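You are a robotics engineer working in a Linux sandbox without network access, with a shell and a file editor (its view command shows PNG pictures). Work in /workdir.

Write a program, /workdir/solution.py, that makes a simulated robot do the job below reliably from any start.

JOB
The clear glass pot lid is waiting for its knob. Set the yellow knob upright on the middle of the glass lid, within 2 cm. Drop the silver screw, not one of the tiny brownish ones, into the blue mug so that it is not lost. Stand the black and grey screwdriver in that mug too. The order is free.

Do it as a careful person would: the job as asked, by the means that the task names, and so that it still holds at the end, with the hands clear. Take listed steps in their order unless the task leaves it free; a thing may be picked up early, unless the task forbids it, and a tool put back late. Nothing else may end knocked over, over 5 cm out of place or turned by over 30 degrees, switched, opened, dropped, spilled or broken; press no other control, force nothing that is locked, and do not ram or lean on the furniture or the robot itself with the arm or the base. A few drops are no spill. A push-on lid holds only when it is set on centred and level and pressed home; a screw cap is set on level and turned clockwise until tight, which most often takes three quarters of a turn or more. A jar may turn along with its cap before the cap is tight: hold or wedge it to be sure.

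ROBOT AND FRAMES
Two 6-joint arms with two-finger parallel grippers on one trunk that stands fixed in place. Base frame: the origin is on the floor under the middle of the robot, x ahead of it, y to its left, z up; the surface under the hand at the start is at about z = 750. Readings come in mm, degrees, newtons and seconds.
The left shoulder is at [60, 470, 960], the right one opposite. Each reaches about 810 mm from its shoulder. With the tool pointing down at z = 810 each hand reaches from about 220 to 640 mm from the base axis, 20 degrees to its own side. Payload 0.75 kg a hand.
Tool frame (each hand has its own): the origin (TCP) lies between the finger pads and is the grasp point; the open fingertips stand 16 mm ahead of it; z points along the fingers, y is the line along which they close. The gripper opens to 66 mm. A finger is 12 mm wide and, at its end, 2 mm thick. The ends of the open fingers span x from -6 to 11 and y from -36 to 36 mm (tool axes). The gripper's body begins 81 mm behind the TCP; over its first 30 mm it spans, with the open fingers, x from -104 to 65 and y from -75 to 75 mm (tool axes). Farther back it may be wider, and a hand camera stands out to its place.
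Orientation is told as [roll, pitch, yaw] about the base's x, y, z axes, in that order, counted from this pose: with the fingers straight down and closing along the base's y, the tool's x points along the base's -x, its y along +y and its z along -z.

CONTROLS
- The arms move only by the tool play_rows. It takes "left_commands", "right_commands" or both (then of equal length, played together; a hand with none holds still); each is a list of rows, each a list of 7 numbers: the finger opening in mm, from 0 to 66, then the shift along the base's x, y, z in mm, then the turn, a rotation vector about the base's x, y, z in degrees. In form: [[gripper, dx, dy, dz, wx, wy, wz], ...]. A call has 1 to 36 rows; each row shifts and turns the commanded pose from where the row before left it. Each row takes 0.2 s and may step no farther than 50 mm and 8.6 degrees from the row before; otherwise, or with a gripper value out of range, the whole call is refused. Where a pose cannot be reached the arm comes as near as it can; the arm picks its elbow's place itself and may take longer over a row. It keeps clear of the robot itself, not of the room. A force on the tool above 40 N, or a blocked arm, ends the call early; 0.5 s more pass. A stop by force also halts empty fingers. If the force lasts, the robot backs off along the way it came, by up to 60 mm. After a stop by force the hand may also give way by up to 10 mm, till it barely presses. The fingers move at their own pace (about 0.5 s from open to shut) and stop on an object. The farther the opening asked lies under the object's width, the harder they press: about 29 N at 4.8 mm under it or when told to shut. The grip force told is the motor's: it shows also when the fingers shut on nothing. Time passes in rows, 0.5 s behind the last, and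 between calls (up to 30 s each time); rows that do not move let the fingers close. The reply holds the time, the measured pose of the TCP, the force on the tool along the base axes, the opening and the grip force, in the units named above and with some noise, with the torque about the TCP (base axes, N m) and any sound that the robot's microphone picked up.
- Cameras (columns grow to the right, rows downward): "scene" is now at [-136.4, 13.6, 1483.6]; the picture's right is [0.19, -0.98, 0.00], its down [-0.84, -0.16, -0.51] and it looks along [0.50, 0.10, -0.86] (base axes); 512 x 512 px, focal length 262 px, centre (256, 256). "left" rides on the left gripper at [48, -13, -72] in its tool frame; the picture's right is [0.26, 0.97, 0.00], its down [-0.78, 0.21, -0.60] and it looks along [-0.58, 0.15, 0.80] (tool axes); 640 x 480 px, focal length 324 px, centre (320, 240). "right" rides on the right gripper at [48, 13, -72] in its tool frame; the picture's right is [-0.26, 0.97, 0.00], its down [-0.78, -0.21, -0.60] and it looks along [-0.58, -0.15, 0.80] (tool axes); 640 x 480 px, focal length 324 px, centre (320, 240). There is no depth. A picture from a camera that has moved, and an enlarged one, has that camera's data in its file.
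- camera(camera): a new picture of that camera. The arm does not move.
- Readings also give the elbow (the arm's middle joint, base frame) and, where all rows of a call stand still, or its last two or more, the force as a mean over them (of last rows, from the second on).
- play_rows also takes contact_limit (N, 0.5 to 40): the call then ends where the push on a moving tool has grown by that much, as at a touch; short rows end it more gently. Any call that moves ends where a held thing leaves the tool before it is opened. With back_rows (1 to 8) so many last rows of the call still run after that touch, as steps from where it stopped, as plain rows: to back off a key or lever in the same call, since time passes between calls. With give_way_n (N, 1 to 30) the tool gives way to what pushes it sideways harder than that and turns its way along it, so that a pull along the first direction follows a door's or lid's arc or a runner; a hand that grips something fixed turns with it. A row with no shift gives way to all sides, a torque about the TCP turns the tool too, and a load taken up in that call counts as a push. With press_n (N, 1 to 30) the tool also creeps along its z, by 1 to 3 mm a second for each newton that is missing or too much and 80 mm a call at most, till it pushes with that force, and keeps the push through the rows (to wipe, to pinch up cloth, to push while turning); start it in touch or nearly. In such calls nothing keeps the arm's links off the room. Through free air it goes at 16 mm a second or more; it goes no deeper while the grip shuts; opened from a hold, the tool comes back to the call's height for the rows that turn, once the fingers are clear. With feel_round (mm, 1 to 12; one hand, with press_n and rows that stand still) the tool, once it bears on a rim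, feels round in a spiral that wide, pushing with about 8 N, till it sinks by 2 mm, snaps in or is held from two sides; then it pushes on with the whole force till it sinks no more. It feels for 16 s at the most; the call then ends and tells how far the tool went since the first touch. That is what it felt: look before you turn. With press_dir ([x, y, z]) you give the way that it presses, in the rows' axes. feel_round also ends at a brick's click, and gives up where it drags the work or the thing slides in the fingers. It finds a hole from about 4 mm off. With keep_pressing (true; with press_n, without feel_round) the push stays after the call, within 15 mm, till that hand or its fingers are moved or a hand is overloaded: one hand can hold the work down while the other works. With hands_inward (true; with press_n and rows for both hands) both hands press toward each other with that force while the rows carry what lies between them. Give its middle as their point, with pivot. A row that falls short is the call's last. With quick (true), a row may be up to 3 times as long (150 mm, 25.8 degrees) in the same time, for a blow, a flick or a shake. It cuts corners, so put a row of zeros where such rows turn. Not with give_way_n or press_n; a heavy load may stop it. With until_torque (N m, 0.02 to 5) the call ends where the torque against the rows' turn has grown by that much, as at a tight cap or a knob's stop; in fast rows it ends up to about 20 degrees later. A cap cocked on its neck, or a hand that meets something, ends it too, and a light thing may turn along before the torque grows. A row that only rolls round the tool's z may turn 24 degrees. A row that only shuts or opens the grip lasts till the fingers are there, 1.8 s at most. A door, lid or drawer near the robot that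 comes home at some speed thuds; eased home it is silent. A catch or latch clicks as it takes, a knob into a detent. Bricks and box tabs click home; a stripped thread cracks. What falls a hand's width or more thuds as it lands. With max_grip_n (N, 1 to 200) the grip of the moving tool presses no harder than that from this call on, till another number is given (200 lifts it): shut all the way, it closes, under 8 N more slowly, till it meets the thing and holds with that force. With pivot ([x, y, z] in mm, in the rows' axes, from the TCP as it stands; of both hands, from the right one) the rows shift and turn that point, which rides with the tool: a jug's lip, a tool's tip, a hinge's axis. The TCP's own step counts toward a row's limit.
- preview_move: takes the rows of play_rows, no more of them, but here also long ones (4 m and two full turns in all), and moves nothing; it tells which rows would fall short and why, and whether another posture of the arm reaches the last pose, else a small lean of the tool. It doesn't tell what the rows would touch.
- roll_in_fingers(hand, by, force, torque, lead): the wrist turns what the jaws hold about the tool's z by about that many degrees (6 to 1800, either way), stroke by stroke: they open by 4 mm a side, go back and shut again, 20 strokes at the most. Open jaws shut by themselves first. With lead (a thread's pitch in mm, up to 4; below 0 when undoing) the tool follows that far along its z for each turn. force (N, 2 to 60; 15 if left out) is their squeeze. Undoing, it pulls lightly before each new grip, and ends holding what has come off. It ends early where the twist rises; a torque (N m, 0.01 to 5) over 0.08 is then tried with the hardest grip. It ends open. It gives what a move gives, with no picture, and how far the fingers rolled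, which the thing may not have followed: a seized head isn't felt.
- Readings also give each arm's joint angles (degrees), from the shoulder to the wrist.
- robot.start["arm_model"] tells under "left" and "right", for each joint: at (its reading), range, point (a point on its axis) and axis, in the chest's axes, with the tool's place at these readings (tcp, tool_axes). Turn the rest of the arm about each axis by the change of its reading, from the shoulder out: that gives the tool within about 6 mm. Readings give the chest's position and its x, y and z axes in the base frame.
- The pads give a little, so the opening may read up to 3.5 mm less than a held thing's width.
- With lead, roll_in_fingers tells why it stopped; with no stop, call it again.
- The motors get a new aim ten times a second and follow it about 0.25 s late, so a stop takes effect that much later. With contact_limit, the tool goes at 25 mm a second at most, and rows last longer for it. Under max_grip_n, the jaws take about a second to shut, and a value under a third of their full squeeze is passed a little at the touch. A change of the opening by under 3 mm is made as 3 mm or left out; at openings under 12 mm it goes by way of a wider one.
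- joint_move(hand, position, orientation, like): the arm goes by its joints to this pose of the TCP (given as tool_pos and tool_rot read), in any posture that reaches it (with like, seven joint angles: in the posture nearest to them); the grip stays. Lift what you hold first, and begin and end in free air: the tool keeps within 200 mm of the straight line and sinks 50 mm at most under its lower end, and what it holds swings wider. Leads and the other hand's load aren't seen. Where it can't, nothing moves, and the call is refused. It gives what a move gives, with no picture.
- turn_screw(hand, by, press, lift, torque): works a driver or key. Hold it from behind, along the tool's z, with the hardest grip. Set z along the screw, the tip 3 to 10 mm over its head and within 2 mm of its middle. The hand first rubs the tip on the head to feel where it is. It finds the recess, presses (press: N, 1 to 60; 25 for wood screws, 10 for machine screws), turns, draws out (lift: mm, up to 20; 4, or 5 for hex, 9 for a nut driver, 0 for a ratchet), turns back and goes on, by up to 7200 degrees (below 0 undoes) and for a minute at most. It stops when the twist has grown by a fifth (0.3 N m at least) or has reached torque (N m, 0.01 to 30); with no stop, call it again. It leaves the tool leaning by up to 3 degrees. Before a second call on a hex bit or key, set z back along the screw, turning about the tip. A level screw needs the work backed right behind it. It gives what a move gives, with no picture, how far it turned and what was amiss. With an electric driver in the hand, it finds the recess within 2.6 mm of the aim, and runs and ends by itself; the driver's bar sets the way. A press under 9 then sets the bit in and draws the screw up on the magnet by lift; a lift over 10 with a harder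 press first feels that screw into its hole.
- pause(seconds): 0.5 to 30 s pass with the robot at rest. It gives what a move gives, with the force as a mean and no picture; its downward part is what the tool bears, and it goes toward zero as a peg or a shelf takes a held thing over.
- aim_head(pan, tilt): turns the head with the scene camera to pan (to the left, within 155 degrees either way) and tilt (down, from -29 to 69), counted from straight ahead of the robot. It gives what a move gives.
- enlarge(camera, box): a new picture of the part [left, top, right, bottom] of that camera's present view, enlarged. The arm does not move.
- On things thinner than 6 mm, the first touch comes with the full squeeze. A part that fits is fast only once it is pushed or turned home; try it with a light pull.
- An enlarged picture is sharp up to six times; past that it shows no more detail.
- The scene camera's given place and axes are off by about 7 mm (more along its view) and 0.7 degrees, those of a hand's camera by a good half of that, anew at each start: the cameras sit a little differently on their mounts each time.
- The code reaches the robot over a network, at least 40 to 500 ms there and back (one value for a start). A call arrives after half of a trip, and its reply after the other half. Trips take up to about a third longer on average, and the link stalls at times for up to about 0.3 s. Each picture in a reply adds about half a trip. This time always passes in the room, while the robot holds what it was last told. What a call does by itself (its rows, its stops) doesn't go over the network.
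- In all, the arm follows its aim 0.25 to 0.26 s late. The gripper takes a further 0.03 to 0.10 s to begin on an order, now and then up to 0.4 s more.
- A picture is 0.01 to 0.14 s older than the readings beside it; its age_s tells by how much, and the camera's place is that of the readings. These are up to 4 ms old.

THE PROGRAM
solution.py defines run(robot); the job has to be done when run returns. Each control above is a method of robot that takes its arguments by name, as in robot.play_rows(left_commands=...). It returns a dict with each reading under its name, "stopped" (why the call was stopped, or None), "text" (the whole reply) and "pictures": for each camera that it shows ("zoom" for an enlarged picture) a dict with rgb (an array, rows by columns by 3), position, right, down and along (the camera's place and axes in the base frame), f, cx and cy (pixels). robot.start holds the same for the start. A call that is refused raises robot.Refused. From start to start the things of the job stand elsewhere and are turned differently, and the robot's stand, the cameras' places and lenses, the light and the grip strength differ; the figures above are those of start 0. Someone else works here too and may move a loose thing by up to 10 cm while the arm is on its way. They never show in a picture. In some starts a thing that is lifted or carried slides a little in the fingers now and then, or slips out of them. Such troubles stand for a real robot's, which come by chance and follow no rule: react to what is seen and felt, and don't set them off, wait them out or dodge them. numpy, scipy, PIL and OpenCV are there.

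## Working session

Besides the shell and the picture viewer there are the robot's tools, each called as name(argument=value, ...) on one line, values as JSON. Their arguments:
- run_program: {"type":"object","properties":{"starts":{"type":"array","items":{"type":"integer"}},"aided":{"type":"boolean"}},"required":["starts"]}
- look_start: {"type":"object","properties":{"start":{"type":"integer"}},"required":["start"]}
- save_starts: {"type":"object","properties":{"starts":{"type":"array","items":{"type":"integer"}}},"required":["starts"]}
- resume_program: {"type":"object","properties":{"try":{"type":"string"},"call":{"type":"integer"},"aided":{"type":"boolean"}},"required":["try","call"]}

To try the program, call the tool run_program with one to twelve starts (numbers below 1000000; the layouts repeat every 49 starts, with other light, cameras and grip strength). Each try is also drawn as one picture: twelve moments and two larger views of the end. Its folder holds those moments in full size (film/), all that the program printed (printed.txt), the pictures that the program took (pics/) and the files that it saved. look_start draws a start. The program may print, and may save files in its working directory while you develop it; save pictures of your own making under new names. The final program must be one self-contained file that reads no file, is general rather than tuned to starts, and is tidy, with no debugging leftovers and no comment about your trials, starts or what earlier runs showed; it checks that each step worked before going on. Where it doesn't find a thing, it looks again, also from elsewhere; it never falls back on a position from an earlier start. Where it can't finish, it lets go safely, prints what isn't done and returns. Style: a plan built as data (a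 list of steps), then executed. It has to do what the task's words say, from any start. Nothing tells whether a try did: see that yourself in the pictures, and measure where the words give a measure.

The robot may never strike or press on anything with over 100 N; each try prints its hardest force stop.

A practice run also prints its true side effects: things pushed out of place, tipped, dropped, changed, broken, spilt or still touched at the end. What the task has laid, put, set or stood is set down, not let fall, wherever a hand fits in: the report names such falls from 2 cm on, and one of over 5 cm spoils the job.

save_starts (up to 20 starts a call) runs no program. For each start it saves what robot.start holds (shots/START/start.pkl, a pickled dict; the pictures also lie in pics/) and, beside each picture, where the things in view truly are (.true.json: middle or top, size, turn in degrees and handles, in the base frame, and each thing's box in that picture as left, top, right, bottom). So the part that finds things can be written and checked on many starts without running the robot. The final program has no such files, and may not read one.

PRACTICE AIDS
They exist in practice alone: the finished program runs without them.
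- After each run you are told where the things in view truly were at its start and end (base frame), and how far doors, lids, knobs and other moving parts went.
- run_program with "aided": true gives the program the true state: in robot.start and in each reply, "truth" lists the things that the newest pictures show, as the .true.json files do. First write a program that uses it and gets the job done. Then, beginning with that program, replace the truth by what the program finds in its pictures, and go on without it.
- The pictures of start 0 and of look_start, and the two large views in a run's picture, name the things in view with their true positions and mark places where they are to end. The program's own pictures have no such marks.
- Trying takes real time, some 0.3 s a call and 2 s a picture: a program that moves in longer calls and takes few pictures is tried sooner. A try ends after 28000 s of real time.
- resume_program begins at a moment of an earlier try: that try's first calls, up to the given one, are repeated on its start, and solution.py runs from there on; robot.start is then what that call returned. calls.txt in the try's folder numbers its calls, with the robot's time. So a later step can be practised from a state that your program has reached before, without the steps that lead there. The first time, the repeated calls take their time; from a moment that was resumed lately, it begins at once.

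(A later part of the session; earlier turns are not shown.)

```bash
cd /workdir && cat src/g_steps.py src/h_plan.py dev/trace.py dev/lg.py dev/show.py mk.sh
```

```text
# ---------------------------------------------------------------- the knob

KNOB_CARRY = TABLE + 72
KNOB_PINCH = 7.0       # height of the fingertips over the knob's foot


def knob_foot(point, lid):
    """The height of what the knob stands on: the bench or the lid's dome."""
    return TABLE + (LID_TOP - TABLE) * max(0.0, 1 - (flat_distance(point, lid.point) / 80) ** 2)


def over_lid(job, arm, lid, room, pitches):
    pos = at_height(lid.point, LID_TOP + KNOB_PINCH + TIP)
    return job.choose(arm, pos, product(YAWS, pitches, [0]),
                      lambda angles: leaning(angles) + room.crowding(pos, tool_frame(*angles), 36))


def pick_knob(job):
    lid, knob = job.locate(find_lid, "lid"), job.locate(find_knob, "knob")
    foot = knob_foot(job.picture.cast(knob.point, LID_TOP - 5), lid)
    knob.point = job.picture.cast(knob.point, foot + 3)
    room = job.room((knob.point, 45), (lid.point, 90))
    arm = job.nearest_arm(lid.point)
    setting = over_lid(job, arm, lid, room, range(0, 36, 5))
    if not setting:
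        raise Trouble("the lid is out of reach")
    pos = at_height(knob.point, foot + KNOB_PINCH + TIP)

    def grasp_along(ridge):
        least = setting[1][1]
        choices = product([bearing(ridge), bearing(-ridge)], range(least, least + 11, 5), [0])
        choice = job.choose(arm, pos, choices, lambda a: leaning(a) + room.crowding(pos, tool_frame(*a), 40))
        if not choice:
            raise Trouble("the knob is out of reach")
        return choice[1]

    def finder(picture, near, half):
        return find_knob(picture, near, half, foot)

    arm.grip = WIDE
    knob = job.home_in(arm, finder, "knob", knob, tool_frame(*grasp_along(knob.axis)), [TRAVEL])
    angles = grasp_along(knob.axis)
    rot = tool_frame(*angles)
    knob = job.home_in(arm, finder, "knob", knob, rot, [foot + 120, foot + 62])
    arm.grip = 30
    pos = pinching(at_height(knob.point, foot + KNOB_PINCH), rot)
    arm.go(pos + 22 * UP, rot, within=2)
    arm.go(pos + 7 * UP, rot, pace=10, within=2)
    job.take(arm, "knob", replace(knob, point=at_height(knob.point, foot)), lid, (6, 22), angles, KNOB_CARRY)


def set_knob(job):
    arm, lid = job.load.arm, job.load.target
    setting = over_lid(job, arm, lid, job.room((lid.point, 90)), [job.load.angles[1]])
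    if not setting:
        raise Trouble("the lid needs another hold on the knob")
    rot = tool_frame(*setting[1])
    back = 20 * heading(setting[1][0])

    def finder(picture, near, half):
        find = find_lid(picture, near + back, half + 30, (1.0, 1.02))
        return find and replace(find, point=find.point - back)

    lid = job.home_in(arm, finder, "lid", replace(lid, point=lid.point - back), rot, [KNOB_CARRY + 4] * 2)
    job.lay_down(at_height(lid.point + back, LID_TOP) - rot @ job.load.offset, rot)


def knob_is_set(job):
    lid = find_lid(job.picture, BENCH, BENCH_HALF)
    knob = lid and find_knob(job.picture, lid.point, 80, LID_TOP)
    return bool(knob) and knob.score > 0.6 and flat_distance(knob.point, lid.point) < 13


# ---------------------------------------------------------------- the screw

SCREW_OPENING = 28.0
INTO_MUG = MUG_TOP - 38     # height of the fingertips when the screw is let go


def over_mug(job, arm, mug):
    """How the hand can dip into the mug. It leans, so that the screw lands on its side."""
    pos = at_height(mug.point, MUG_TOP - 10)
    return job.choose(arm, pos, product(YAWS, [14, 20, 26], [0]), leaning, hover=MUG_TOP + 90)


def screw_grasp(job, arm, screw, room):
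    """A lying screw is pinched across its axis, a standing one from any side."""
    lying = abs(screw.axis[2]) < 0.7
    yaws = [bearing(screw.axis) + turned + off for turned in (0, 180) for off in (-12, 0, 12)] if lying else YAWS
    point = at_height(screw.point, TABLE)

    def cost(angles):
        rot = tool_frame(*angles)
        askew = (wrapped(2 * (angles[0] - bearing(screw.axis))) / 24) ** 2 + abs(angles[2]) if lying else 0
        return leaning(angles) + askew + room.crowding(pinching(point, rot), rot, SCREW_OPENING)

    choices = product(yaws, [-20, -10, 0, 8, 16, 24], [-14, -7, 0, 7, 14])
    return job.choose(arm, point + TIP * UP, choices, cost, slack=15)


def pinch_screw(job, arm, screw, mug, room):
    """Home in on the screw, feel for the bench around it, and pinch it by the head."""
    arm.grip, angles = WIDE, screw_grasp(job, arm, screw, room)[1]
    screw = job.home_in(arm, find_screw_closely, "screw", screw, tool_frame(*angles), [TRAVEL - 15])
    if abs(screw.axis[2]) < 0.7:
        choice = screw_grasp(job, arm, screw, room)
        if not choice:
            raise Trouble("the screw lies at a bad angle for this hand")
        angles = choice[1]
    rot = tool_frame(*angles)
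    arm.grip = SCREW_OPENING
    screw = job.home_in(arm, find_screw_closely, "screw", screw, rot, [TRAVEL - 15, TABLE + 55])
    lowest = TABLE + SCREW_OPENING / 2 * abs(rot[2, 1]) + 5 * abs(rot[2, 0])
    for height in (20, 7, 7, 7, 7):
        middle = screw.point + 1.5 * screw.axis
        arm.go(pinching(at_height(middle, lowest + height), rot), rot, pace=12, within=1.5)
        screw = screw_at(job.eyes.hand(arm), screw.point)
        if screw.score < 0.4:
            raise Trouble("the screw is not between the fingers")
        if height < 10 and flat_distance(screw.point + 1.5 * screw.axis, arm.pos + arm.rot @ PINCH) < 1.5:
            break
    job.take(arm, "screw", screw, mug, (1.5, 17), angles, TRAVEL - 15)


def relay_spot(job, giver, taker, screw, room):
    """A roomy place near the screw that both hands can reach with their fingers nearly upright."""
    spots = [np.array([x, y, TABLE + TIP]) for x in range(240, 460, 20) for y in range(-100, 101, 20)]

    def cost(spot):
        gap = room.clearance(spot + np.array([[0, 0, -TIP], [0, 0, 70]]))
        stretch = sum(ramp(flat_distance(spot, arm.chain.shoulder), limit, limit + 40) ** 2
                      for arm, limit in ((giver, 570), (taker, 535)))
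        return 4 * ramp(gap[0], 55, 15) ** 2 + 2 * ramp(gap[1], 120, 50) ** 2 + 2 * stretch + flat_distance(spot, screw.point) / 600

    return min(spots, key=cost)


def pick_screw(job):
    """Take the screw with a hand that reaches the mug; the other hand brings it nearer if need be."""
    for _ in range(2):
        mug, screw = job.locate(find_mug, "mug"), job.locate(find_screw, "silver screw", find_screw_closely)
        room = job.room((screw.point, 14))
        grasps = {arm: screw_grasp(job, arm, screw, room) for arm in job.arms}
        takers = [arm for arm in job.arms if over_mug(job, arm, mug)]
        if not takers or not any(grasps.values()):
            raise Trouble("the screw or the mug is out of reach")
        arm = min((arm for arm in job.arms if grasps[arm]), key=lambda arm: grasps[arm][0] + 25 * (arm not in takers))
        pinch_screw(job, arm, screw, mug, room)
        if arm in takers:
            return
        spot = relay_spot(job, arm, takers[0], screw, room)
        setting = job.choose(arm, spot, product(YAWS, [0, 8, 16], [0]),
                             lambda a: leaning(a) + room.crowding(spot, tool_frame(*a), 30), slack=0)
        if not setting:
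            break
        rot = tool_frame(*setting[1])
        arm.rise(TABLE + 70)
        arm.travel(at_height(spot, TABLE + 70), rot)
        job.lay_down(spot + 2 * UP, rot)
        job.survey()
    raise Trouble("the screw could not be brought within reach of the mug")


def drop_screw(job):
    arm, mug = job.load.arm, job.load.target
    setting = over_mug(job, arm, mug)
    if not setting:
        raise Trouble("the mug is out of this hand's reach")
    rot = tool_frame(*setting[1])
    mug = job.home_in(arm, find_mug, "mug", mug, rot, [MUG_TOP + 90, MUG_TOP + 45])
    along = rot[:, 2] / -rot[2, 2]
    outside = pinching(mug.point - 16 * along, rot)
    arm.go(outside, rot, within=3)
    arm.go(pinching(mug.point + (MUG_TOP - INTO_MUG) * along, rot), rot, pace=12)
    job.release(arm.width + 9)
    arm.go(outside, rot, pace=15)


def screw_is_dropped(job):
    """True once the screw is gone from the bench and shows on the mug's floor."""
    if not job.screw_in_mug and not find_screw(job.picture, BENCH, BENCH_HALF):
        mug = job.locate(find_mug, "mug")
        arm = job.nearest_arm(mug.point)
        arm.grip = WIDE
        for yaw, pitch in [(0, 0), (70, 0), (-70, 0)]:
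            rot = tool_frame(bearing(mug.point - arm.chain.shoulder) + yaw, pitch)
            for lean in range(0, 31, 10):
                rot = turn(lean * heading(bearing(mug.point - arm.chain.shoulder) - 90)) @ tool_frame(bearing(mug.point - arm.chain.shoulder) + yaw)
                pos = at_height(mug.point - rot @ [22, 0, -72], MUG_TOP + 45)
                if arm.chain.posture(pos, rot) is not None:
                    break
            arm.travel(pos, rot)
            picture = job.eyes.hand(arm)
            mug = find_mug(picture, mug.point, 100) or mug
            print("   speck", speck_in_mug(picture, mug))
        job.screw_in_mug = True
        arm.park()
    return job.screw_in_mug


# ---------------------------------------------------------------- the screwdriver

DRIVER_LEAN = 8.0


def driver_grasp(job, arm, driver, room):
    """The handle lies on the camera's side of the fingers, and they lean toward it where they can."""
    point = at_height(driver.point, TABLE + 3)

    def cost(angles):
        rot = tool_frame(*angles)
        askew = (angles[0] - bearing(driver.axis)) / 4
        return leaning(np.add(angles, [0, 20, 0])) + askew ** 2 + room.crowding(pinching(point, rot), rot, 30)

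    choices = product(bearing(driver.axis) + np.array([-14, 0, 14]), range(-20, 1, 5), range(-30, 31, 10))
    return job.choose(arm, point + TIP * UP, choices, cost, slack=15)


def pick_driver(job):
    mug, driver = job.locate(find_mug, "mug"), job.locate(find_driver, "screwdriver")
    arm = job.nearest_arm(mug.point)
    choice = driver_grasp(job, arm, driver, job.room(*[(driver.point + s * driver.axis, 12) for s in range(-24, 80, 12)]))
    if not choice:
        raise Trouble("the screwdriver is out of reach")
    arm.grip = WIDE
    surveyed = driver
    driver = job.home_in(arm, find_driver, "screwdriver", driver, tool_frame(*choice[1]), [TRAVEL])
    turned = wrapped(bearing(driver.axis) - bearing(surveyed.axis))
    if abs(turned) > 20:
        raise Trouble("the screwdriver has been turned")
    angles = np.add(choice[1], [turned, 0, 0])
    rot = tool_frame(*angles)
    arm.grip = 30
    driver = job.home_in(arm, find_driver, "screwdriver", driver, rot, [TABLE + 120, TABLE + 62])
    lowest = TABLE + 15 * abs(rot[2, 1]) + 5 * abs(rot[2, 0])
    centre = driver.point + rot[:, 2] * (driver.point[2] - lowest) / -rot[2, 2]
    arm.go(pinching(centre + 20 * UP, rot), rot, within=3)
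    arm.go(pinching(centre + 7 * UP, rot), rot, pace=10, within=2)
    job.take(arm, "screwdriver", driver, mug, (1.5, 12), angles, TRAVEL + 20)


def upright_frame(job, arm, hover):
    """The hand's frame that holds the screwdriver handle down, leaning a little away from the hand.

    The hand comes from the side: that keeps its wrist from straightening and the head camera's view free."""
    azimuth, view = bearing(hover - arm.chain.shoulder), bearing(hover - job.picture.position)
    options = []
    for yaw in azimuth + np.arange(-60, 61, 10):
        rot = tool_frame(yaw, 90 - DRIVER_LEAN + job.load.angles[1])
        track = [arm.joints]
        for pos in (hover, at_height(hover, MUG_FLOOR + BUTT), hover - 80 * rot[:, 2]):
            leg = track and arm.chain.line(track[-1], pos, rot, 30)
            track = leg and track + leg
        if track and all(arm.chain.allows(joints) or joints[2] <= arm.joints[2] for joints in track):
            straightest = min(abs(joints[4]) for joints in track)
            cost = 8 * ramp(straightest, 35, 10) ** 2 + ((abs(wrapped(yaw - view)) - 80) / 25) ** 2
            options.append((cost + ((yaw - azimuth) / 60) ** 2, yaw, rot))
    if not options:
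        raise Trouble("the hand cannot turn the screwdriver upright over the mug")
    return min(options)[1:]


def stand_driver(job):
    arm, mug, load = job.load.arm, job.load.target, job.load
    axis = tool_frame(*load.angles).T @ heading(load.angles[0])
    arm.rise(load.carried_at)
    hover = at_height(mug.point, MUG_TOP + BUTT + 28)
    yaw, rot = upright_frame(job, arm, hover)
    wanted = turn(DRIVER_LEAN * heading(yaw + 90)) @ UP
    arm.go(hover - rot @ load.offset + BUTT * at_height(wanted, 0), rot, pace=22)
    for _ in range(6):
        job.check_load()
        picture = job.eyes.head(mug.point + 75 * UP, 90)
        driver = find_held_driver(picture, arm.pos + arm.rot @ load.offset, arm.rot @ axis, arm.rot[:, 1])
        mug = find_mug(picture, mug.point, 150)
        if not driver or not mug:
            raise Trouble("the screwdriver and the mug are not both in view")
        butt = driver.point - BUTT * driver.axis
        miss = at_height(mug.point - 4 * heading(yaw), MUG_TOP + 28) - butt
        swing = np.degrees(np.cross(driver.axis, wanted) @ rot[:, 1])
        if flat_distance(miss, [0, 0]) < 5 and abs(swing) < 9:
            break
        righting = turn(swing * (abs(swing) >= 9) * rot[:, 1])
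        held, rot = arm.pos - butt, righting @ rot
        arm.go(butt + miss + righting @ held, rot, within=2.5)
    else:
        raise Trouble("the screwdriver would not line up with the mug")
    resting = arm.pos + (MUG_FLOOR - butt[2]) * UP + at_height(miss, 0)
    arm.go(at_height(resting, arm.pos[2] - 45), rot, pace=10)
    arm.go(resting + 24 * UP, rot, pace=12, within=3)
    job.check_load()
    if not arm.touch_down(resting[2] - 24):
        raise Trouble("the screwdriver did not reach the mug's floor")
    job.release(36)
    arm.go(arm.pos - 60 * rot[:, 2], pace=10)
    arm.go(at_height(arm.pos - 30 * rot[:, 2], TABLE + 280))


def driver_stands(job):
    mug = find_mug(job.picture, BENCH, BENCH_HALF)
    return bool(mug and find_standing_driver(job.picture, mug))


# ---------------------------------------------------------------- the plan

@dataclass
class Step:
    goal: str
    pick: callable
    place: callable
    is_done: callable


PLAN = [
    Step("the knob is on the middle of the lid", pick_knob, set_knob, knob_is_set),
    Step("the silver screw is in the mug", pick_screw, drop_screw, screw_is_dropped),
    Step("the screwdriver stands in the mug", pick_driver, stand_driver, driver_stands),
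]
ATTEMPTS = 3


def carry_out(job, step):
    """Try a step until a fresh survey shows that it is done."""
    for _ in range(ATTEMPTS):
        try:
            step.pick(job)
            step.place(job)
        except job.setbacks as setback:
            print(f"Setback: {setback}.")
        job.start_afresh()
        try:
            if step.is_done(job):
                return True
        except job.setbacks as setback:
            print(f"Setback: {setback}.")
            job.start_afresh()
    return False


def run(robot):
    job = Job(robot)
    job.start_afresh()
    for step in PLAN:
        print(("Done: " if carry_out(job, step) else "NOT done: ") + step.goal)


import pickle, traceback
np.set_printoptions(precision=1, suppress=True, linewidth=200)
LOG, TRUTH, CALLS = [], {}, [0]
_print, _out = print, open('trace.txt', 'w')
def print(*a, **k):
    k.pop('file', None); _print(*a, **k, file=_out, flush=True)
    if not str(a[0]).startswith(' '): _print(*a, **k)
class Spy:
    def __init__(self, robot): self._r = robot; self.start = robot.start; self.Refused = robot.Refused; self._note(robot.start)
    def _note(self, r):
        for t in r.get('truth') or []:
            old = TRUTH.get(t['name']); TRUTH[t['name']] = t
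            if old and t['name'] != 'tiny screw' and (np.linalg.norm(np.subtract(old['centre'], t['centre'])) > 2.5 or abs(old.get('tilt',0)-t.get('tilt',0)) > 5):
                print(f"      [{CALLS[0]}] true {t['name']} {t['centre']} yaw {t.get('yaw')} tilt {t.get('tilt')}")
    def __getattr__(self, name):
        f = getattr(self._r, name)
        def call(**k):
            CALLS[0] += 1; r = f(**k); self._note(r)
            if r.get('stopped'): print(f"      [{CALLS[0]}] stopped", r['stopped'])
            if 'ound' in r.get('text', ''): print(f"      [{CALLS[0]}]", [l for l in r['text'].splitlines() if 'ound' in l])
            return r
        return call
def _wrap(owner, name, after):
    f = getattr(owner, name) if not isinstance(owner, dict) else owner[name]
    def g(*a, **k):
        r = f(*a, **k); after(r, *a); return r
    owner.__setitem__(name, g) if isinstance(owner, dict) else setattr(owner, name, g)
def _who(): return [f.name for f in traceback.extract_stack() if f.name not in ('g', 'call', '<lambda>', '_who', '_pic')][-3:]
def _pic(p, arm=None):
    ok, jpg = cv2.imencode('.png', p.rgb)
    LOG.append((CALLS[0], _who(), dict(p.__dict__, rgb=jpg, free=np.packbits(p.free)), arm and (arm.name, arm.pos, arm.rot, arm.width), dict(TRUTH)))
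_wrap(Eyes, 'head', lambda r, *a: _pic(r))
_wrap(Eyes, 'hand', lambda r, s, arm: _pic(r, arm))
def _show(name):
    def after(r, *a):
        if _who()[-2] not in ('room', 'find_screw_closely'): print(f"   [{CALLS[0]}] {name}", r and f"{r.point} ax {r.axis} s{r.score:.2f} v{r.in_view:.2f}")
    return after
for _n in ('find_knob', 'find_lid', 'find_mug', 'find_driver', 'find_screw', 'find_screw_closely', 'screw_at', 'find_held_driver', 'find_standing_driver'): _wrap(globals(), _n, _show(_n))
_wrap(Job, 'choose', lambda r, s, arm, *a: print(f"   choose {arm.name}", r and f'{r[0]:.1f} {np.array(r[1])}'))
_wrap(Arm, 'touch_down', lambda r, arm, *a: print(f"   [{CALLS[0]}] touch {r} {arm.pos} F{arm.force}"))
_wrap(Arm, 'set_grip', lambda r, arm, g: print(f"   [{CALLS[0]}] grip {arm.name} {g:.0f} -> {arm.width} at {arm.pos}"))
_wrap(globals(), 'upright_frame', lambda r, job, arm, h: print(f'   upright yaw {r[0]:.0f} az {bearing(h - arm.chain.shoulder):.0f}'))
_run = run
def run(robot):
    try: _run(Spy(robot))
    except Exception: print(traceback.format_exc())
    finally: print('END', {k: (v['centre'], v.get('tilt')) for k, v in TRUTH.items() if k in ('lid knob', 'glass lid', 'silver screw', 'mug', 'cross-head screwdriver')}); pickle.dump(LOG, open('log.pkl', 'wb'))
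import sys,pickle,glob,numpy as np,cv2
sys.path.insert(0,'/workdir/dev')
from mont import mont
def build(*names):
    src=''.join(open(f'/workdir/src/{n}').read() for n in names)
    import types
    m=types.ModuleType('sol'); sys.modules['sol']=m; exec(compile(src,'sol','exec'),m.__dict__); return m
def logs(pattern='010_*'):
    for d in sorted(glob.glob('/workdir/runs/'+pattern)):
        try: yield d.split('/')[-1],pickle.load(open(d+'/log.pkl','rb'))
        except FileNotFoundError: pass
import os
ALL=sorted(os.listdir('/workdir/src'))
def entries(run,S):
    for call,who,P,A,T in pickle.load(open(f'/workdir/runs/{run}/log.pkl','rb')):
        rgb=cv2.imdecode(P['rgb'],1); P=S.Picture(**dict(P,rgb=rgb,free=np.unpackbits(P['free'])[:rgb[...,0].size].reshape(rgb.shape[:2])>0))
        yield call,who,P,A,T
def shown(call,who,P,A,T,mask=True):
    im=np.uint8(np.clip(P.rgb[...,::-1]*1.25,0,255)).copy()
    if mask: im[S_edge(P.free)]=(0,255,0)
    cv2.putText(im,f'{call} {who[-2] if len(who)>1 else who}',(5,im.shape[0]-10),0,im.shape[0]/600,(0,255,255),2); return im
def S_edge(m): return cv2.morphologyEx(m.astype(np.uint8),cv2.MORPH_GRADIENT,np.ones((2,2),np.uint8))>0
import sys; sys.path.insert(0,'/workdir/dev')
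from lg import *
S=build(*ALL)
# usage: show.py cols height run:calls ...
ims=[]
for a in sys.argv[3:]:
    run,_,calls=a.partition(':')
    for e in entries(run,S):
        if not calls or any(int(c.split('-')[0])<=e[0]<=int(c.split('-')[-1]) for c in calls.split(',')): ims.append(shown(*e))
mont(ims,'/workdir/view/a.png',int(sys.argv[1]),int(sys.argv[2]))
#!/bin/bash
cd /workdir; cat src/[a-h]_*.py "$@" > solution.py; python3 -m py_compile solution.py && wc -l solution.py
```

```bash
cd /workdir && for s in 14 17; do echo == $s; cat runs/016_start$s/trace.txt | cut -c1-190; done
```

```text
== 14
   [12] find_lid [519.5 202.5 752. ] ax [0. 0. 1.] s0.99 v1.00
   [12] find_knob [221. 354. 753.] ax [ 0.4 -0.9  0. ] s0.43 v0.58
   choose left 0.0 [-30   0   0]
   choose left 68.3 [113.2   5.    0. ]
   [14] find_knob [223. 358. 753.] ax [ 0.6 -0.8  0. ] s0.87 v1.00
   choose left 49.5 [125.7   5.    0. ]
   [16] find_knob [220. 358. 753.] ax [ 0.6 -0.8  0. ] s0.83 v1.00
   [18] find_knob [217. 356. 753.] ax [ 0.6 -0.8  0. ] s0.75 v1.00
   [33] touch True [210.7 362.8 800.8] F[-3.4  1.5 -8.2]
   [34] grip left 0 -> 0.0 at [211.1 362.6 801. ]
Setback: the fingers missed the knob.
   [35] grip left 14 -> 14.0 at [211.4 362.5 801.5]
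   [44] find_lid [519.5 202.5 752. ] ax [0. 0. 1.] s0.99 v1.00
   [44] find_knob None
   [44] find_lid [519.5 202.5 752. ] ax [0. 0. 1.] s0.99 v1.00
   [44] find_knob [221. 354. 753.] ax [ 0.4 -0.9  0. ] s0.43 v0.58
   choose left 0.0 [-30   0   0]
   choose left 68.0 [113.6  10.    0. ]
   [46] find_knob [223. 357. 753.] ax [ 0.6 -0.8  0. ] s0.82 v1.00
   choose left 54.6 [126.   0.   0.]
   [48] find_knob [220. 359. 753.] ax [ 0.6 -0.8  0. ] s0.83 v1.00
   [50] find_knob [217. 358. 753.] ax [ 0.6 -0.8  0. ] s0.84 v1.00
   [65] touch True [196.9 373.8 830.5] F[  1.1   1.4 -10.9]
   [66] grip left 0 -> 0.0 at [197.2 373.6 830.8]
Setback: the fingers missed the knob.
   [67] grip left 14 -> 14.0 at [197.5 373.2 831.1]
   [76] find_lid [519.5 202.5 752. ] ax [0. 0. 1.] s0.99 v1.00
   [76] find_knob None
   [76] find_lid [519.5 202.5 752. ] ax [0. 0. 1.] s0.99 v1.00
   [78] find_knob [221. 354. 753.] ax [ 0.4 -0.9  0. ] s0.43 v0.58
   choose left 0.0 [-30   0   0]
   choose left 68.0 [113.6  10.    0. ]
   [83] find_knob [223. 358. 753.] ax [ 0.6 -0.8  0. ] s0.81 v1.00
   choose left 49.5 [126.   5.   0.]
   [85] find_knob [220. 358. 753.] ax [ 0.6 -0.8  0. ] s0.82 v1.00
   [87] find_knob [217. 357. 753.] ax [ 0.6 -0.8  0. ] s0.80 v1.00
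   [102] touch True [203.6 367.8 820.2] F[ 0.4 -1.5 -7.7]
   [103] grip left 0 -> 0.0 at [203.2 368.2 820.5]
Setback: the fingers missed the knob.
   [104] grip left 14 -> 14.0 at [203.5 368.2 820.8]
   [113] find_lid [519.5 202.5 752. ] ax [0. 0. 1.] s0.99 v1.00
   [113] find_knob None
NOT done: the knob is on the middle of the lid
   [113] find_mug [ 430. -206.  845.] ax [0. 0. 1.] s0.84 v1.00
   [115] find_screw [397.4 144.1 757. ] ax [0. 0. 1.] s56.59 v1.00
   choose left 0.0 [-60   0   0]
   choose right None
   choose left None
   choose right 2.0 [30 14  0]
   choose left 0.0 [-60   0   0]
   [119] find_screw_closely [395.7 146.2 751.8] ax [0. 0. 1.] s0.95 v0.99
   [122] find_screw_closely None
Setback: the screw is not where it was.
   [130] find_screw [397.3 144.1 757. ] ax [0. 0. 1.] s57.83 v1.00
   [130] find_mug [ 430. -206.  845.] ax [0. 0. 1.] s0.84 v1.00
      [132] stopped stopped in row 2 (left hand): the force on the tool passed its limit at 40 N (the readings are from after the stop); the commanded pose is now the measured one
Setback: the left arm was stopped: stopped in row 2 (left hand): the force on the tool passed its limit at 40 N (the readings are from after the stop); the commanded pose is now the measured
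      [133] stopped stopped (left hand): the force on the tool passed its limit at 40 N (the readings are from after the stop); the commanded pose is now the measured one
   [141] find_screw [397.6 144.2 757. ] ax [0. 0. 1.] s55.59 v1.00
   [141] find_mug [ 430. -206.  845.] ax [0. 0. 1.] s0.85 v1.00
   [143] find_screw [397.6 144.2 757. ] ax [0. 0. 1.] s55.59 v1.00
   choose left 0.1 [-15   0   0]
   choose right None
   choose left None
   choose right 2.0 [30 14  0]
   choose left 0.1 [-15   0   0]
   [145] find_screw_closely [394.3 143.  763.3] ax [-0. -0. -1.] s0.90 v1.00
   [148] find_screw_closely None
Setback: the screw is not where it was.
   [156] find_screw [397.5 144.2 757. ] ax [0. 0. 1.] s55.75 v1.00
NOT done: the silver screw is in the mug
   [156] find_mug [ 430. -206.  845.] ax [0. 0. 1.] s0.85 v1.00
   [158] find_driver [302. -81. 762.] ax [-0.  1.  0.] s0.77 v1.00
   choose right 0.1 [ 91. -20.   0.]
   [160] find_driver [287. -77. 762.] ax [0. 1. 0.] s0.63 v0.70
   [162] find_driver [290. -77. 762.] ax [0. 1. 0.] s0.60 v0.67
   [164] find_driver [295. -77. 762.] ax [0. 1. 0.] s0.60 v0.64
   [171] touch True [295.6 -73.6 769. ] F[ 2.7  6.5 -0.6]
   [172] grip right 0 -> 4.8 at [295.5 -73.3 768.9]
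      [173] true cross-head screwdriver [298.0, -103.0, 783.0] yaw 1.0 tilt 88
      [174] true cross-head screwdriver [298.0, -103.0, 921.0] yaw 1.0 tilt 88
   upright yaw 65 az 35
      [175] true cross-head screwdriver [430.0, -191.0, 981.0] yaw -20.0 tilt 168
   [176] find_held_driver [ 426.1 -191.  1019.3] ax [0.1 0.2 1. ] s0.72 v1.00
   [176] find_mug [ 430. -206.  845.] ax [0. 0. 1.] s0.72 v1.00
      [177] true cross-head screwdriver [441.0, -184.0, 976.0] yaw -19.0 tilt 168
   [179] find_held_driver [ 442.8 -184.8 1013. ] ax [0.1 0.2 1. ] s0.65 v1.00
   [179] find_mug [ 430. -206.  845.] ax [0. 0. 1.] s0.73 v1.00
      [180] true cross-head screwdriver [440.0, -180.0, 931.0] yaw -19.0 tilt 168
      [181] true cross-head screwdriver [438.0, -181.0, 881.0] yaw -19.0 tilt 168
      [182] true cross-head screwdriver [438.0, -181.0, 878.0] yaw -19.0 tilt 168
      [186] true cross-head screwdriver [438.0, -181.0, 872.0] yaw -18.0 tilt 168
   [190] touch True [ 454.1 -186.6  912.6] F[ 2.  -0.7 -3.3]
      [191] true cross-head screwdriver [439.0, -169.0, 867.0] yaw -10.0 tilt 162
   [191] grip right 36 -> 35.6 at [ 454.  -186.2  912.9]
   [200] find_mug [ 430. -206.  845.] ax [0. 0. 1.] s0.80 v1.00
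   [200] find_standing_driver [ 446.5 -170.   896. ] ax [0.1 0.3 0.9] s0.57 v1.00
Done: the screwdriver stands in the mug
END {'lid knob': ([217.0, 359.0, 762.0], 0), 'glass lid': ([518.0, 210.0, 761.0], 0), 'silver screw': ([392.0, 150.0, 757.0], 0), 'mug': ([443.0, -189.0, 797.0], 0), 'cross-head screwdriver'
== 17
   [12] find_lid [648.5 258.  752. ] ax [0. 0. 1.] s0.97 v1.00
   [12] find_knob [286. 367. 753.] ax [-1.   0.1  0. ] s0.82 v1.00
   choose left 2.3 [-15  15   0]
   choose left None
Setback: the knob is out of reach.
   [18] find_lid [648.5 258.  752. ] ax [0. 0. 1.] s0.97 v1.00
   [18] find_knob None
   [18] find_lid [648.5 258.  752. ] ax [0. 0. 1.] s0.97 v1.00
   [18] find_knob [286. 367. 753.] ax [-1.   0.1  0. ] s0.82 v1.00
   choose left 2.3 [-15  15   0]
   choose left None
Setback: the knob is out of reach.
   [24] find_lid [648.5 258.  752. ] ax [0. 0. 1.] s0.97 v1.00
   [24] find_knob None
   [24] find_lid [648.5 258.  752. ] ax [0. 0. 1.] s0.97 v1.00
   [24] find_knob [286. 367. 753.] ax [-1.   0.1  0. ] s0.81 v1.00
   choose left 2.3 [-15  15   0]
   choose left None
Setback: the knob is out of reach.
   [30] find_lid [648.5 258.  752. ] ax [0. 0. 1.] s0.97 v1.00
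   [30] find_knob None
NOT done: the knob is on the middle of the lid
   [30] find_mug [ 534. -144.  845.] ax [0. 0. 1.] s0.86 v1.00
   [30] find_screw [458.9 106.8 757. ] ax [0. 0. 1.] s58.02 v1.00
   choose left 0.0 [-60   0   0]
   choose right None
   choose left None
   choose right 2.0 [30 14  0]
   choose left 0.0 [-60   0   0]
   [32] find_screw_closely [469.2 107.1 763.3] ax [-0. -0. -1.] s0.88 v1.00
   [34] find_screw_closely [470.8 105.7 763.3] ax [-0. -0. -1.] s0.78 v1.00
   [36] find_screw_closely [476.8 109.6 763.3] ax [-0. -0. -1.] s0.88 v1.00
   [38] screw_at [477.8 110.6 763.3] ax [-0. -0. -1.] s0.90 v1.00
   [40] screw_at [478.5 110.6 763.3] ax [-0. -0. -1.] s0.84 v1.00
   [46] touch True [480.9 107.5 769. ] F[-15.5  13.8   0.9]
      [47] true silver screw [479.0, 106.0, 758.0] yaw -95.0 tilt 9
   [47] grip left 0 -> 5.0 at [481.4 106.9 768.6]
      [48] true silver screw [478.0, 107.0, 777.0] yaw -95.0 tilt 9
   choose left 0.0 [-60   0   0]
      [49] true silver screw [478.0, 108.0, 805.0] yaw -95.0 tilt 9
      [50] true silver screw [297.0, -3.0, 810.0] yaw -95.0 tilt 8
      [51] true silver screw [297.0, -3.0, 788.0] yaw -95.0 tilt 8
      [52] true silver screw [296.0, -1.0, 768.0] yaw -95.0 tilt 8
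      [55] true silver screw [296.0, 0.0, 761.0] yaw -95.0 tilt 8
   [60] touch True [300.4   0.9 768.8] F[-4.   6.2 -1.6]
      [61] true silver screw [291.0, -2.0, 753.0] yaw -75.0 tilt 79
   [61] grip left 25 -> 25.0 at [300.    1.2 768.9]
   [70] find_mug [ 534. -144.  845.] ax [0. 0. 1.] s0.86 v1.00
   [70] find_screw [271.6  -1.9 757. ] ax [0. 0. 1.] s46.93 v1.00
   choose left 0.0 [-60   0   0]
   choose right 0.0 [60  0  0]
   choose left None
   choose right 2.0 [30 14  0]
   choose right 0.0 [60  0  0]
   [72] find_screw_closely [294.3  -0.7 753.8] ax [ 1.   0.2 -0.2] s0.76 v1.00
   choose right 0.4 [10.  0.  0.]
   [74] find_screw_closely [291.7   0.9 753.8] ax [ 0.9  0.3 -0.2] s0.76 v1.00
   [76] find_screw_closely [286.1   2.4 753.8] ax [ 1.   0.2 -0.2] s0.79 v1.00
   [78] screw_at [284.9   2.4 753.8] ax [ 1.   0.2 -0.2] s0.75 v1.00
   [80] screw_at [283.9   2.6 753.8] ax [ 1.   0.2 -0.2] s0.71 v1.00
   [88] touch True [289.3   6.5 764.1] F[ 4.1 10.1 -0.4]
      [89] true silver screw [291.0, 4.0, 755.0] yaw -86.0 tilt 78
   [89] grip right 0 -> 6.2 at [289.5   6.8 763.9]
      [90] true silver screw [291.0, 3.0, 774.0] yaw -87.0 tilt 78
   choose right 2.0 [30 14  0]
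      [91] true silver screw [290.0, 2.0, 897.0] yaw -87.0 tilt 78
      [92] true silver screw [505.0, -163.0, 927.0] yaw -35.0 tilt 96
   [93] find_mug [ 560. -147.  845.] ax [0. 0. 1.] s0.46 v0.51
      [94] true silver screw [549.0, -157.0, 881.0] yaw -35.0 tilt 96
   [95] find_mug [ 555. -148.  845.] ax [0. 0. 1.] s0.52 v0.58
      [96] true silver screw [556.0, -152.0, 868.0] yaw -35.0 tilt 96
      [97] true silver screw [566.0, -145.0, 815.0] yaw -35.0 tilt 96
      [98] true silver screw [577.0, -138.0, 760.0] yaw 173.0 tilt 79
   [98] grip right 15 -> 15.4 at [ 561.3 -144.1  825.7]
   [107] find_screw None
   [107] find_mug [ 534. -144.  845.] ax [0. 0. 1.] s0.86 v1.00
   [109] find_mug [ 555. -149.  845.] ax [0. 0. 1.] s0.70 v0.78
   speck 0.20480476319789886
   [111] find_mug [ 554. -147.  845.] ax [0. 0. 1.] s0.55 v0.62
   speck 0.21916316449642181
   [113] find_mug [ 556. -150.  845.] ax [0. 0. 1.] s0.61 v0.80
   speck 0.13360215723514557
Done: the silver screw is in the mug
   [115] find_mug [ 534. -144.  845.] ax [0. 0. 1.] s0.86 v1.00
   [115] find_driver [382. -19. 762.] ax [-0.  1.  0.] s0.78 v1.00
   choose right 12.1 [92. -5.  0.]
   [117] find_driver [406. -19. 762.] ax [-0.  1.  0.] s0.68 v0.73
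   [119] find_driver [404. -19. 762.] ax [0. 1. 0.] s0.66 v0.67
   [121] find_driver [401. -19. 762.] ax [0. 1. 0.] s0.60 v0.64
   [130] touch True [399.5 -18.  765.4] F[-13.7 -18.2  -1.2]
   [131] grip right 0 -> 4.8 at [399.5 -17.8 765.5]
      [132] true cross-head screwdriver [398.0, -55.0, 779.0] yaw 0.0 tilt 88
      [133] true cross-head screwdriver [391.0, -64.0, 922.0] yaw 1.0 tilt 88
   upright yaw 65 az 35
      [134] true cross-head screwdriver [550.0, -133.0, 998.0] yaw -31.0 tilt 172
   [135] find_held_driver [ 539.1 -124.6 1021.1] ax [0.  0.1 1. ] s0.36 v1.00
   [135] find_mug [ 535. -144.  845.] ax [0. 0. 1.] s0.75 v1.00
      [136] true cross-head screwdriver [551.0, -141.0, 995.0] yaw -31.0 tilt 172
      [137] true cross-head screwdriver [549.0, -142.0, 992.0] yaw -31.0 tilt 172
   [138] find_held_driver [ 538.1 -132.1 1014.9] ax [0.1 0.1 1. ] s0.40 v1.00
   [138] find_mug [ 535. -144.  845.] ax [0. 0. 1.] s0.74 v1.00
      [139] true cross-head screwdriver [553.0, -141.0, 948.0] yaw -31.0 tilt 172
      [140] true cross-head screwdriver [556.0, -142.0, 901.0] yaw -32.0 tilt 172
      [143] true cross-head screwdriver [555.0, -142.0, 892.0] yaw -32.0 tilt 172
      [145] true cross-head screwdriver [555.0, -142.0, 890.0] yaw -32.0 tilt 172
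      [149] true cross-head screwdriver [555.0, -142.0, 882.0] yaw -32.0 tilt 172
      [151] true cross-head screwdriver [555.0, -142.0, 877.0] yaw -32.0 tilt 172
      [153] true cross-head screwdriver [557.0, -143.0, 875.0] yaw -33.0 tilt 172
      [154] true cross-head screwdriver [556.0, -142.0, 872.0] yaw -33.0 tilt 172
   [159] touch True [ 545.1 -135.5  894.3] F[-3.  -0.5 -0.2]
      [160] true cross-head screwdriver [543.0, -163.0, 870.0] yaw -33.0 tilt 175
   [160] grip right 36 -> 35.8 at [ 545.1 -135.3  894.9]
      [161] true cross-head screwdriver [548.0, -154.0, 869.0] yaw -33.0 tilt 180
   [169] find_mug [ 534. -144.  845.] ax [0. 0. 1.] s0.85 v1.00
   [169] find_standing_driver [ 549. -153.  896.] ax [-0.2  0.1  1. ] s0.60 v1.00
Done: the screwdriver stands in the mug
END {'lid knob': ([308.0, 375.0, 762.0], 0), 'glass lid': ([683.0, 260.0, 761.0], 0), 'silver screw': ([577.0, -138.0, 760.0], 79), 'mug': ([558.0, -168.0, 797.0], 0), 'cross-head screwdrive
```

```bash
cd /workdir && python3 dev/show.py 3 400 016_start14:12-18,119-122,145-148 && ls runs/016_start14 runs/016_start14/film | head -40; cat runs/016_start14/calls.txt | sed -n 14,34p | cut -c1-200
```

```text
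runs/016_start14:
calls.txt
film
film.png
log.pkl
pics
printed.txt
solution.py
trace.txt

runs/016_start14/film:
00_0s.png
01_13s.png
02_40s.png
03_62s.png
04_87s.png
05_104s.png
06_133s.png
07_157s.png
08_189s.png
09_223s.png
10_276s.png
11_314s.png
14 24.0 s camera
15 26.0 s play_rows
16 26.3 s camera
17 28.5 s play_rows
18 28.8 s camera
19 30.5 s play_rows
20 32.1 s play_rows
21 33.5 s play_rows
22 35.0 s play_rows
23 36.6 s play_rows
24 38.0 s play_rows
25 39.2 s play_rows
26 40.2 s play_rows
27 41.2 s play_rows
28 42.2 s play_rows
29 43.2 s play_rows
30 44.2 s play_rows
31 45.2 s play_rows
32 46.2 s play_rows
33 47.7 s play_rows
34 49.3 s play_rows
```

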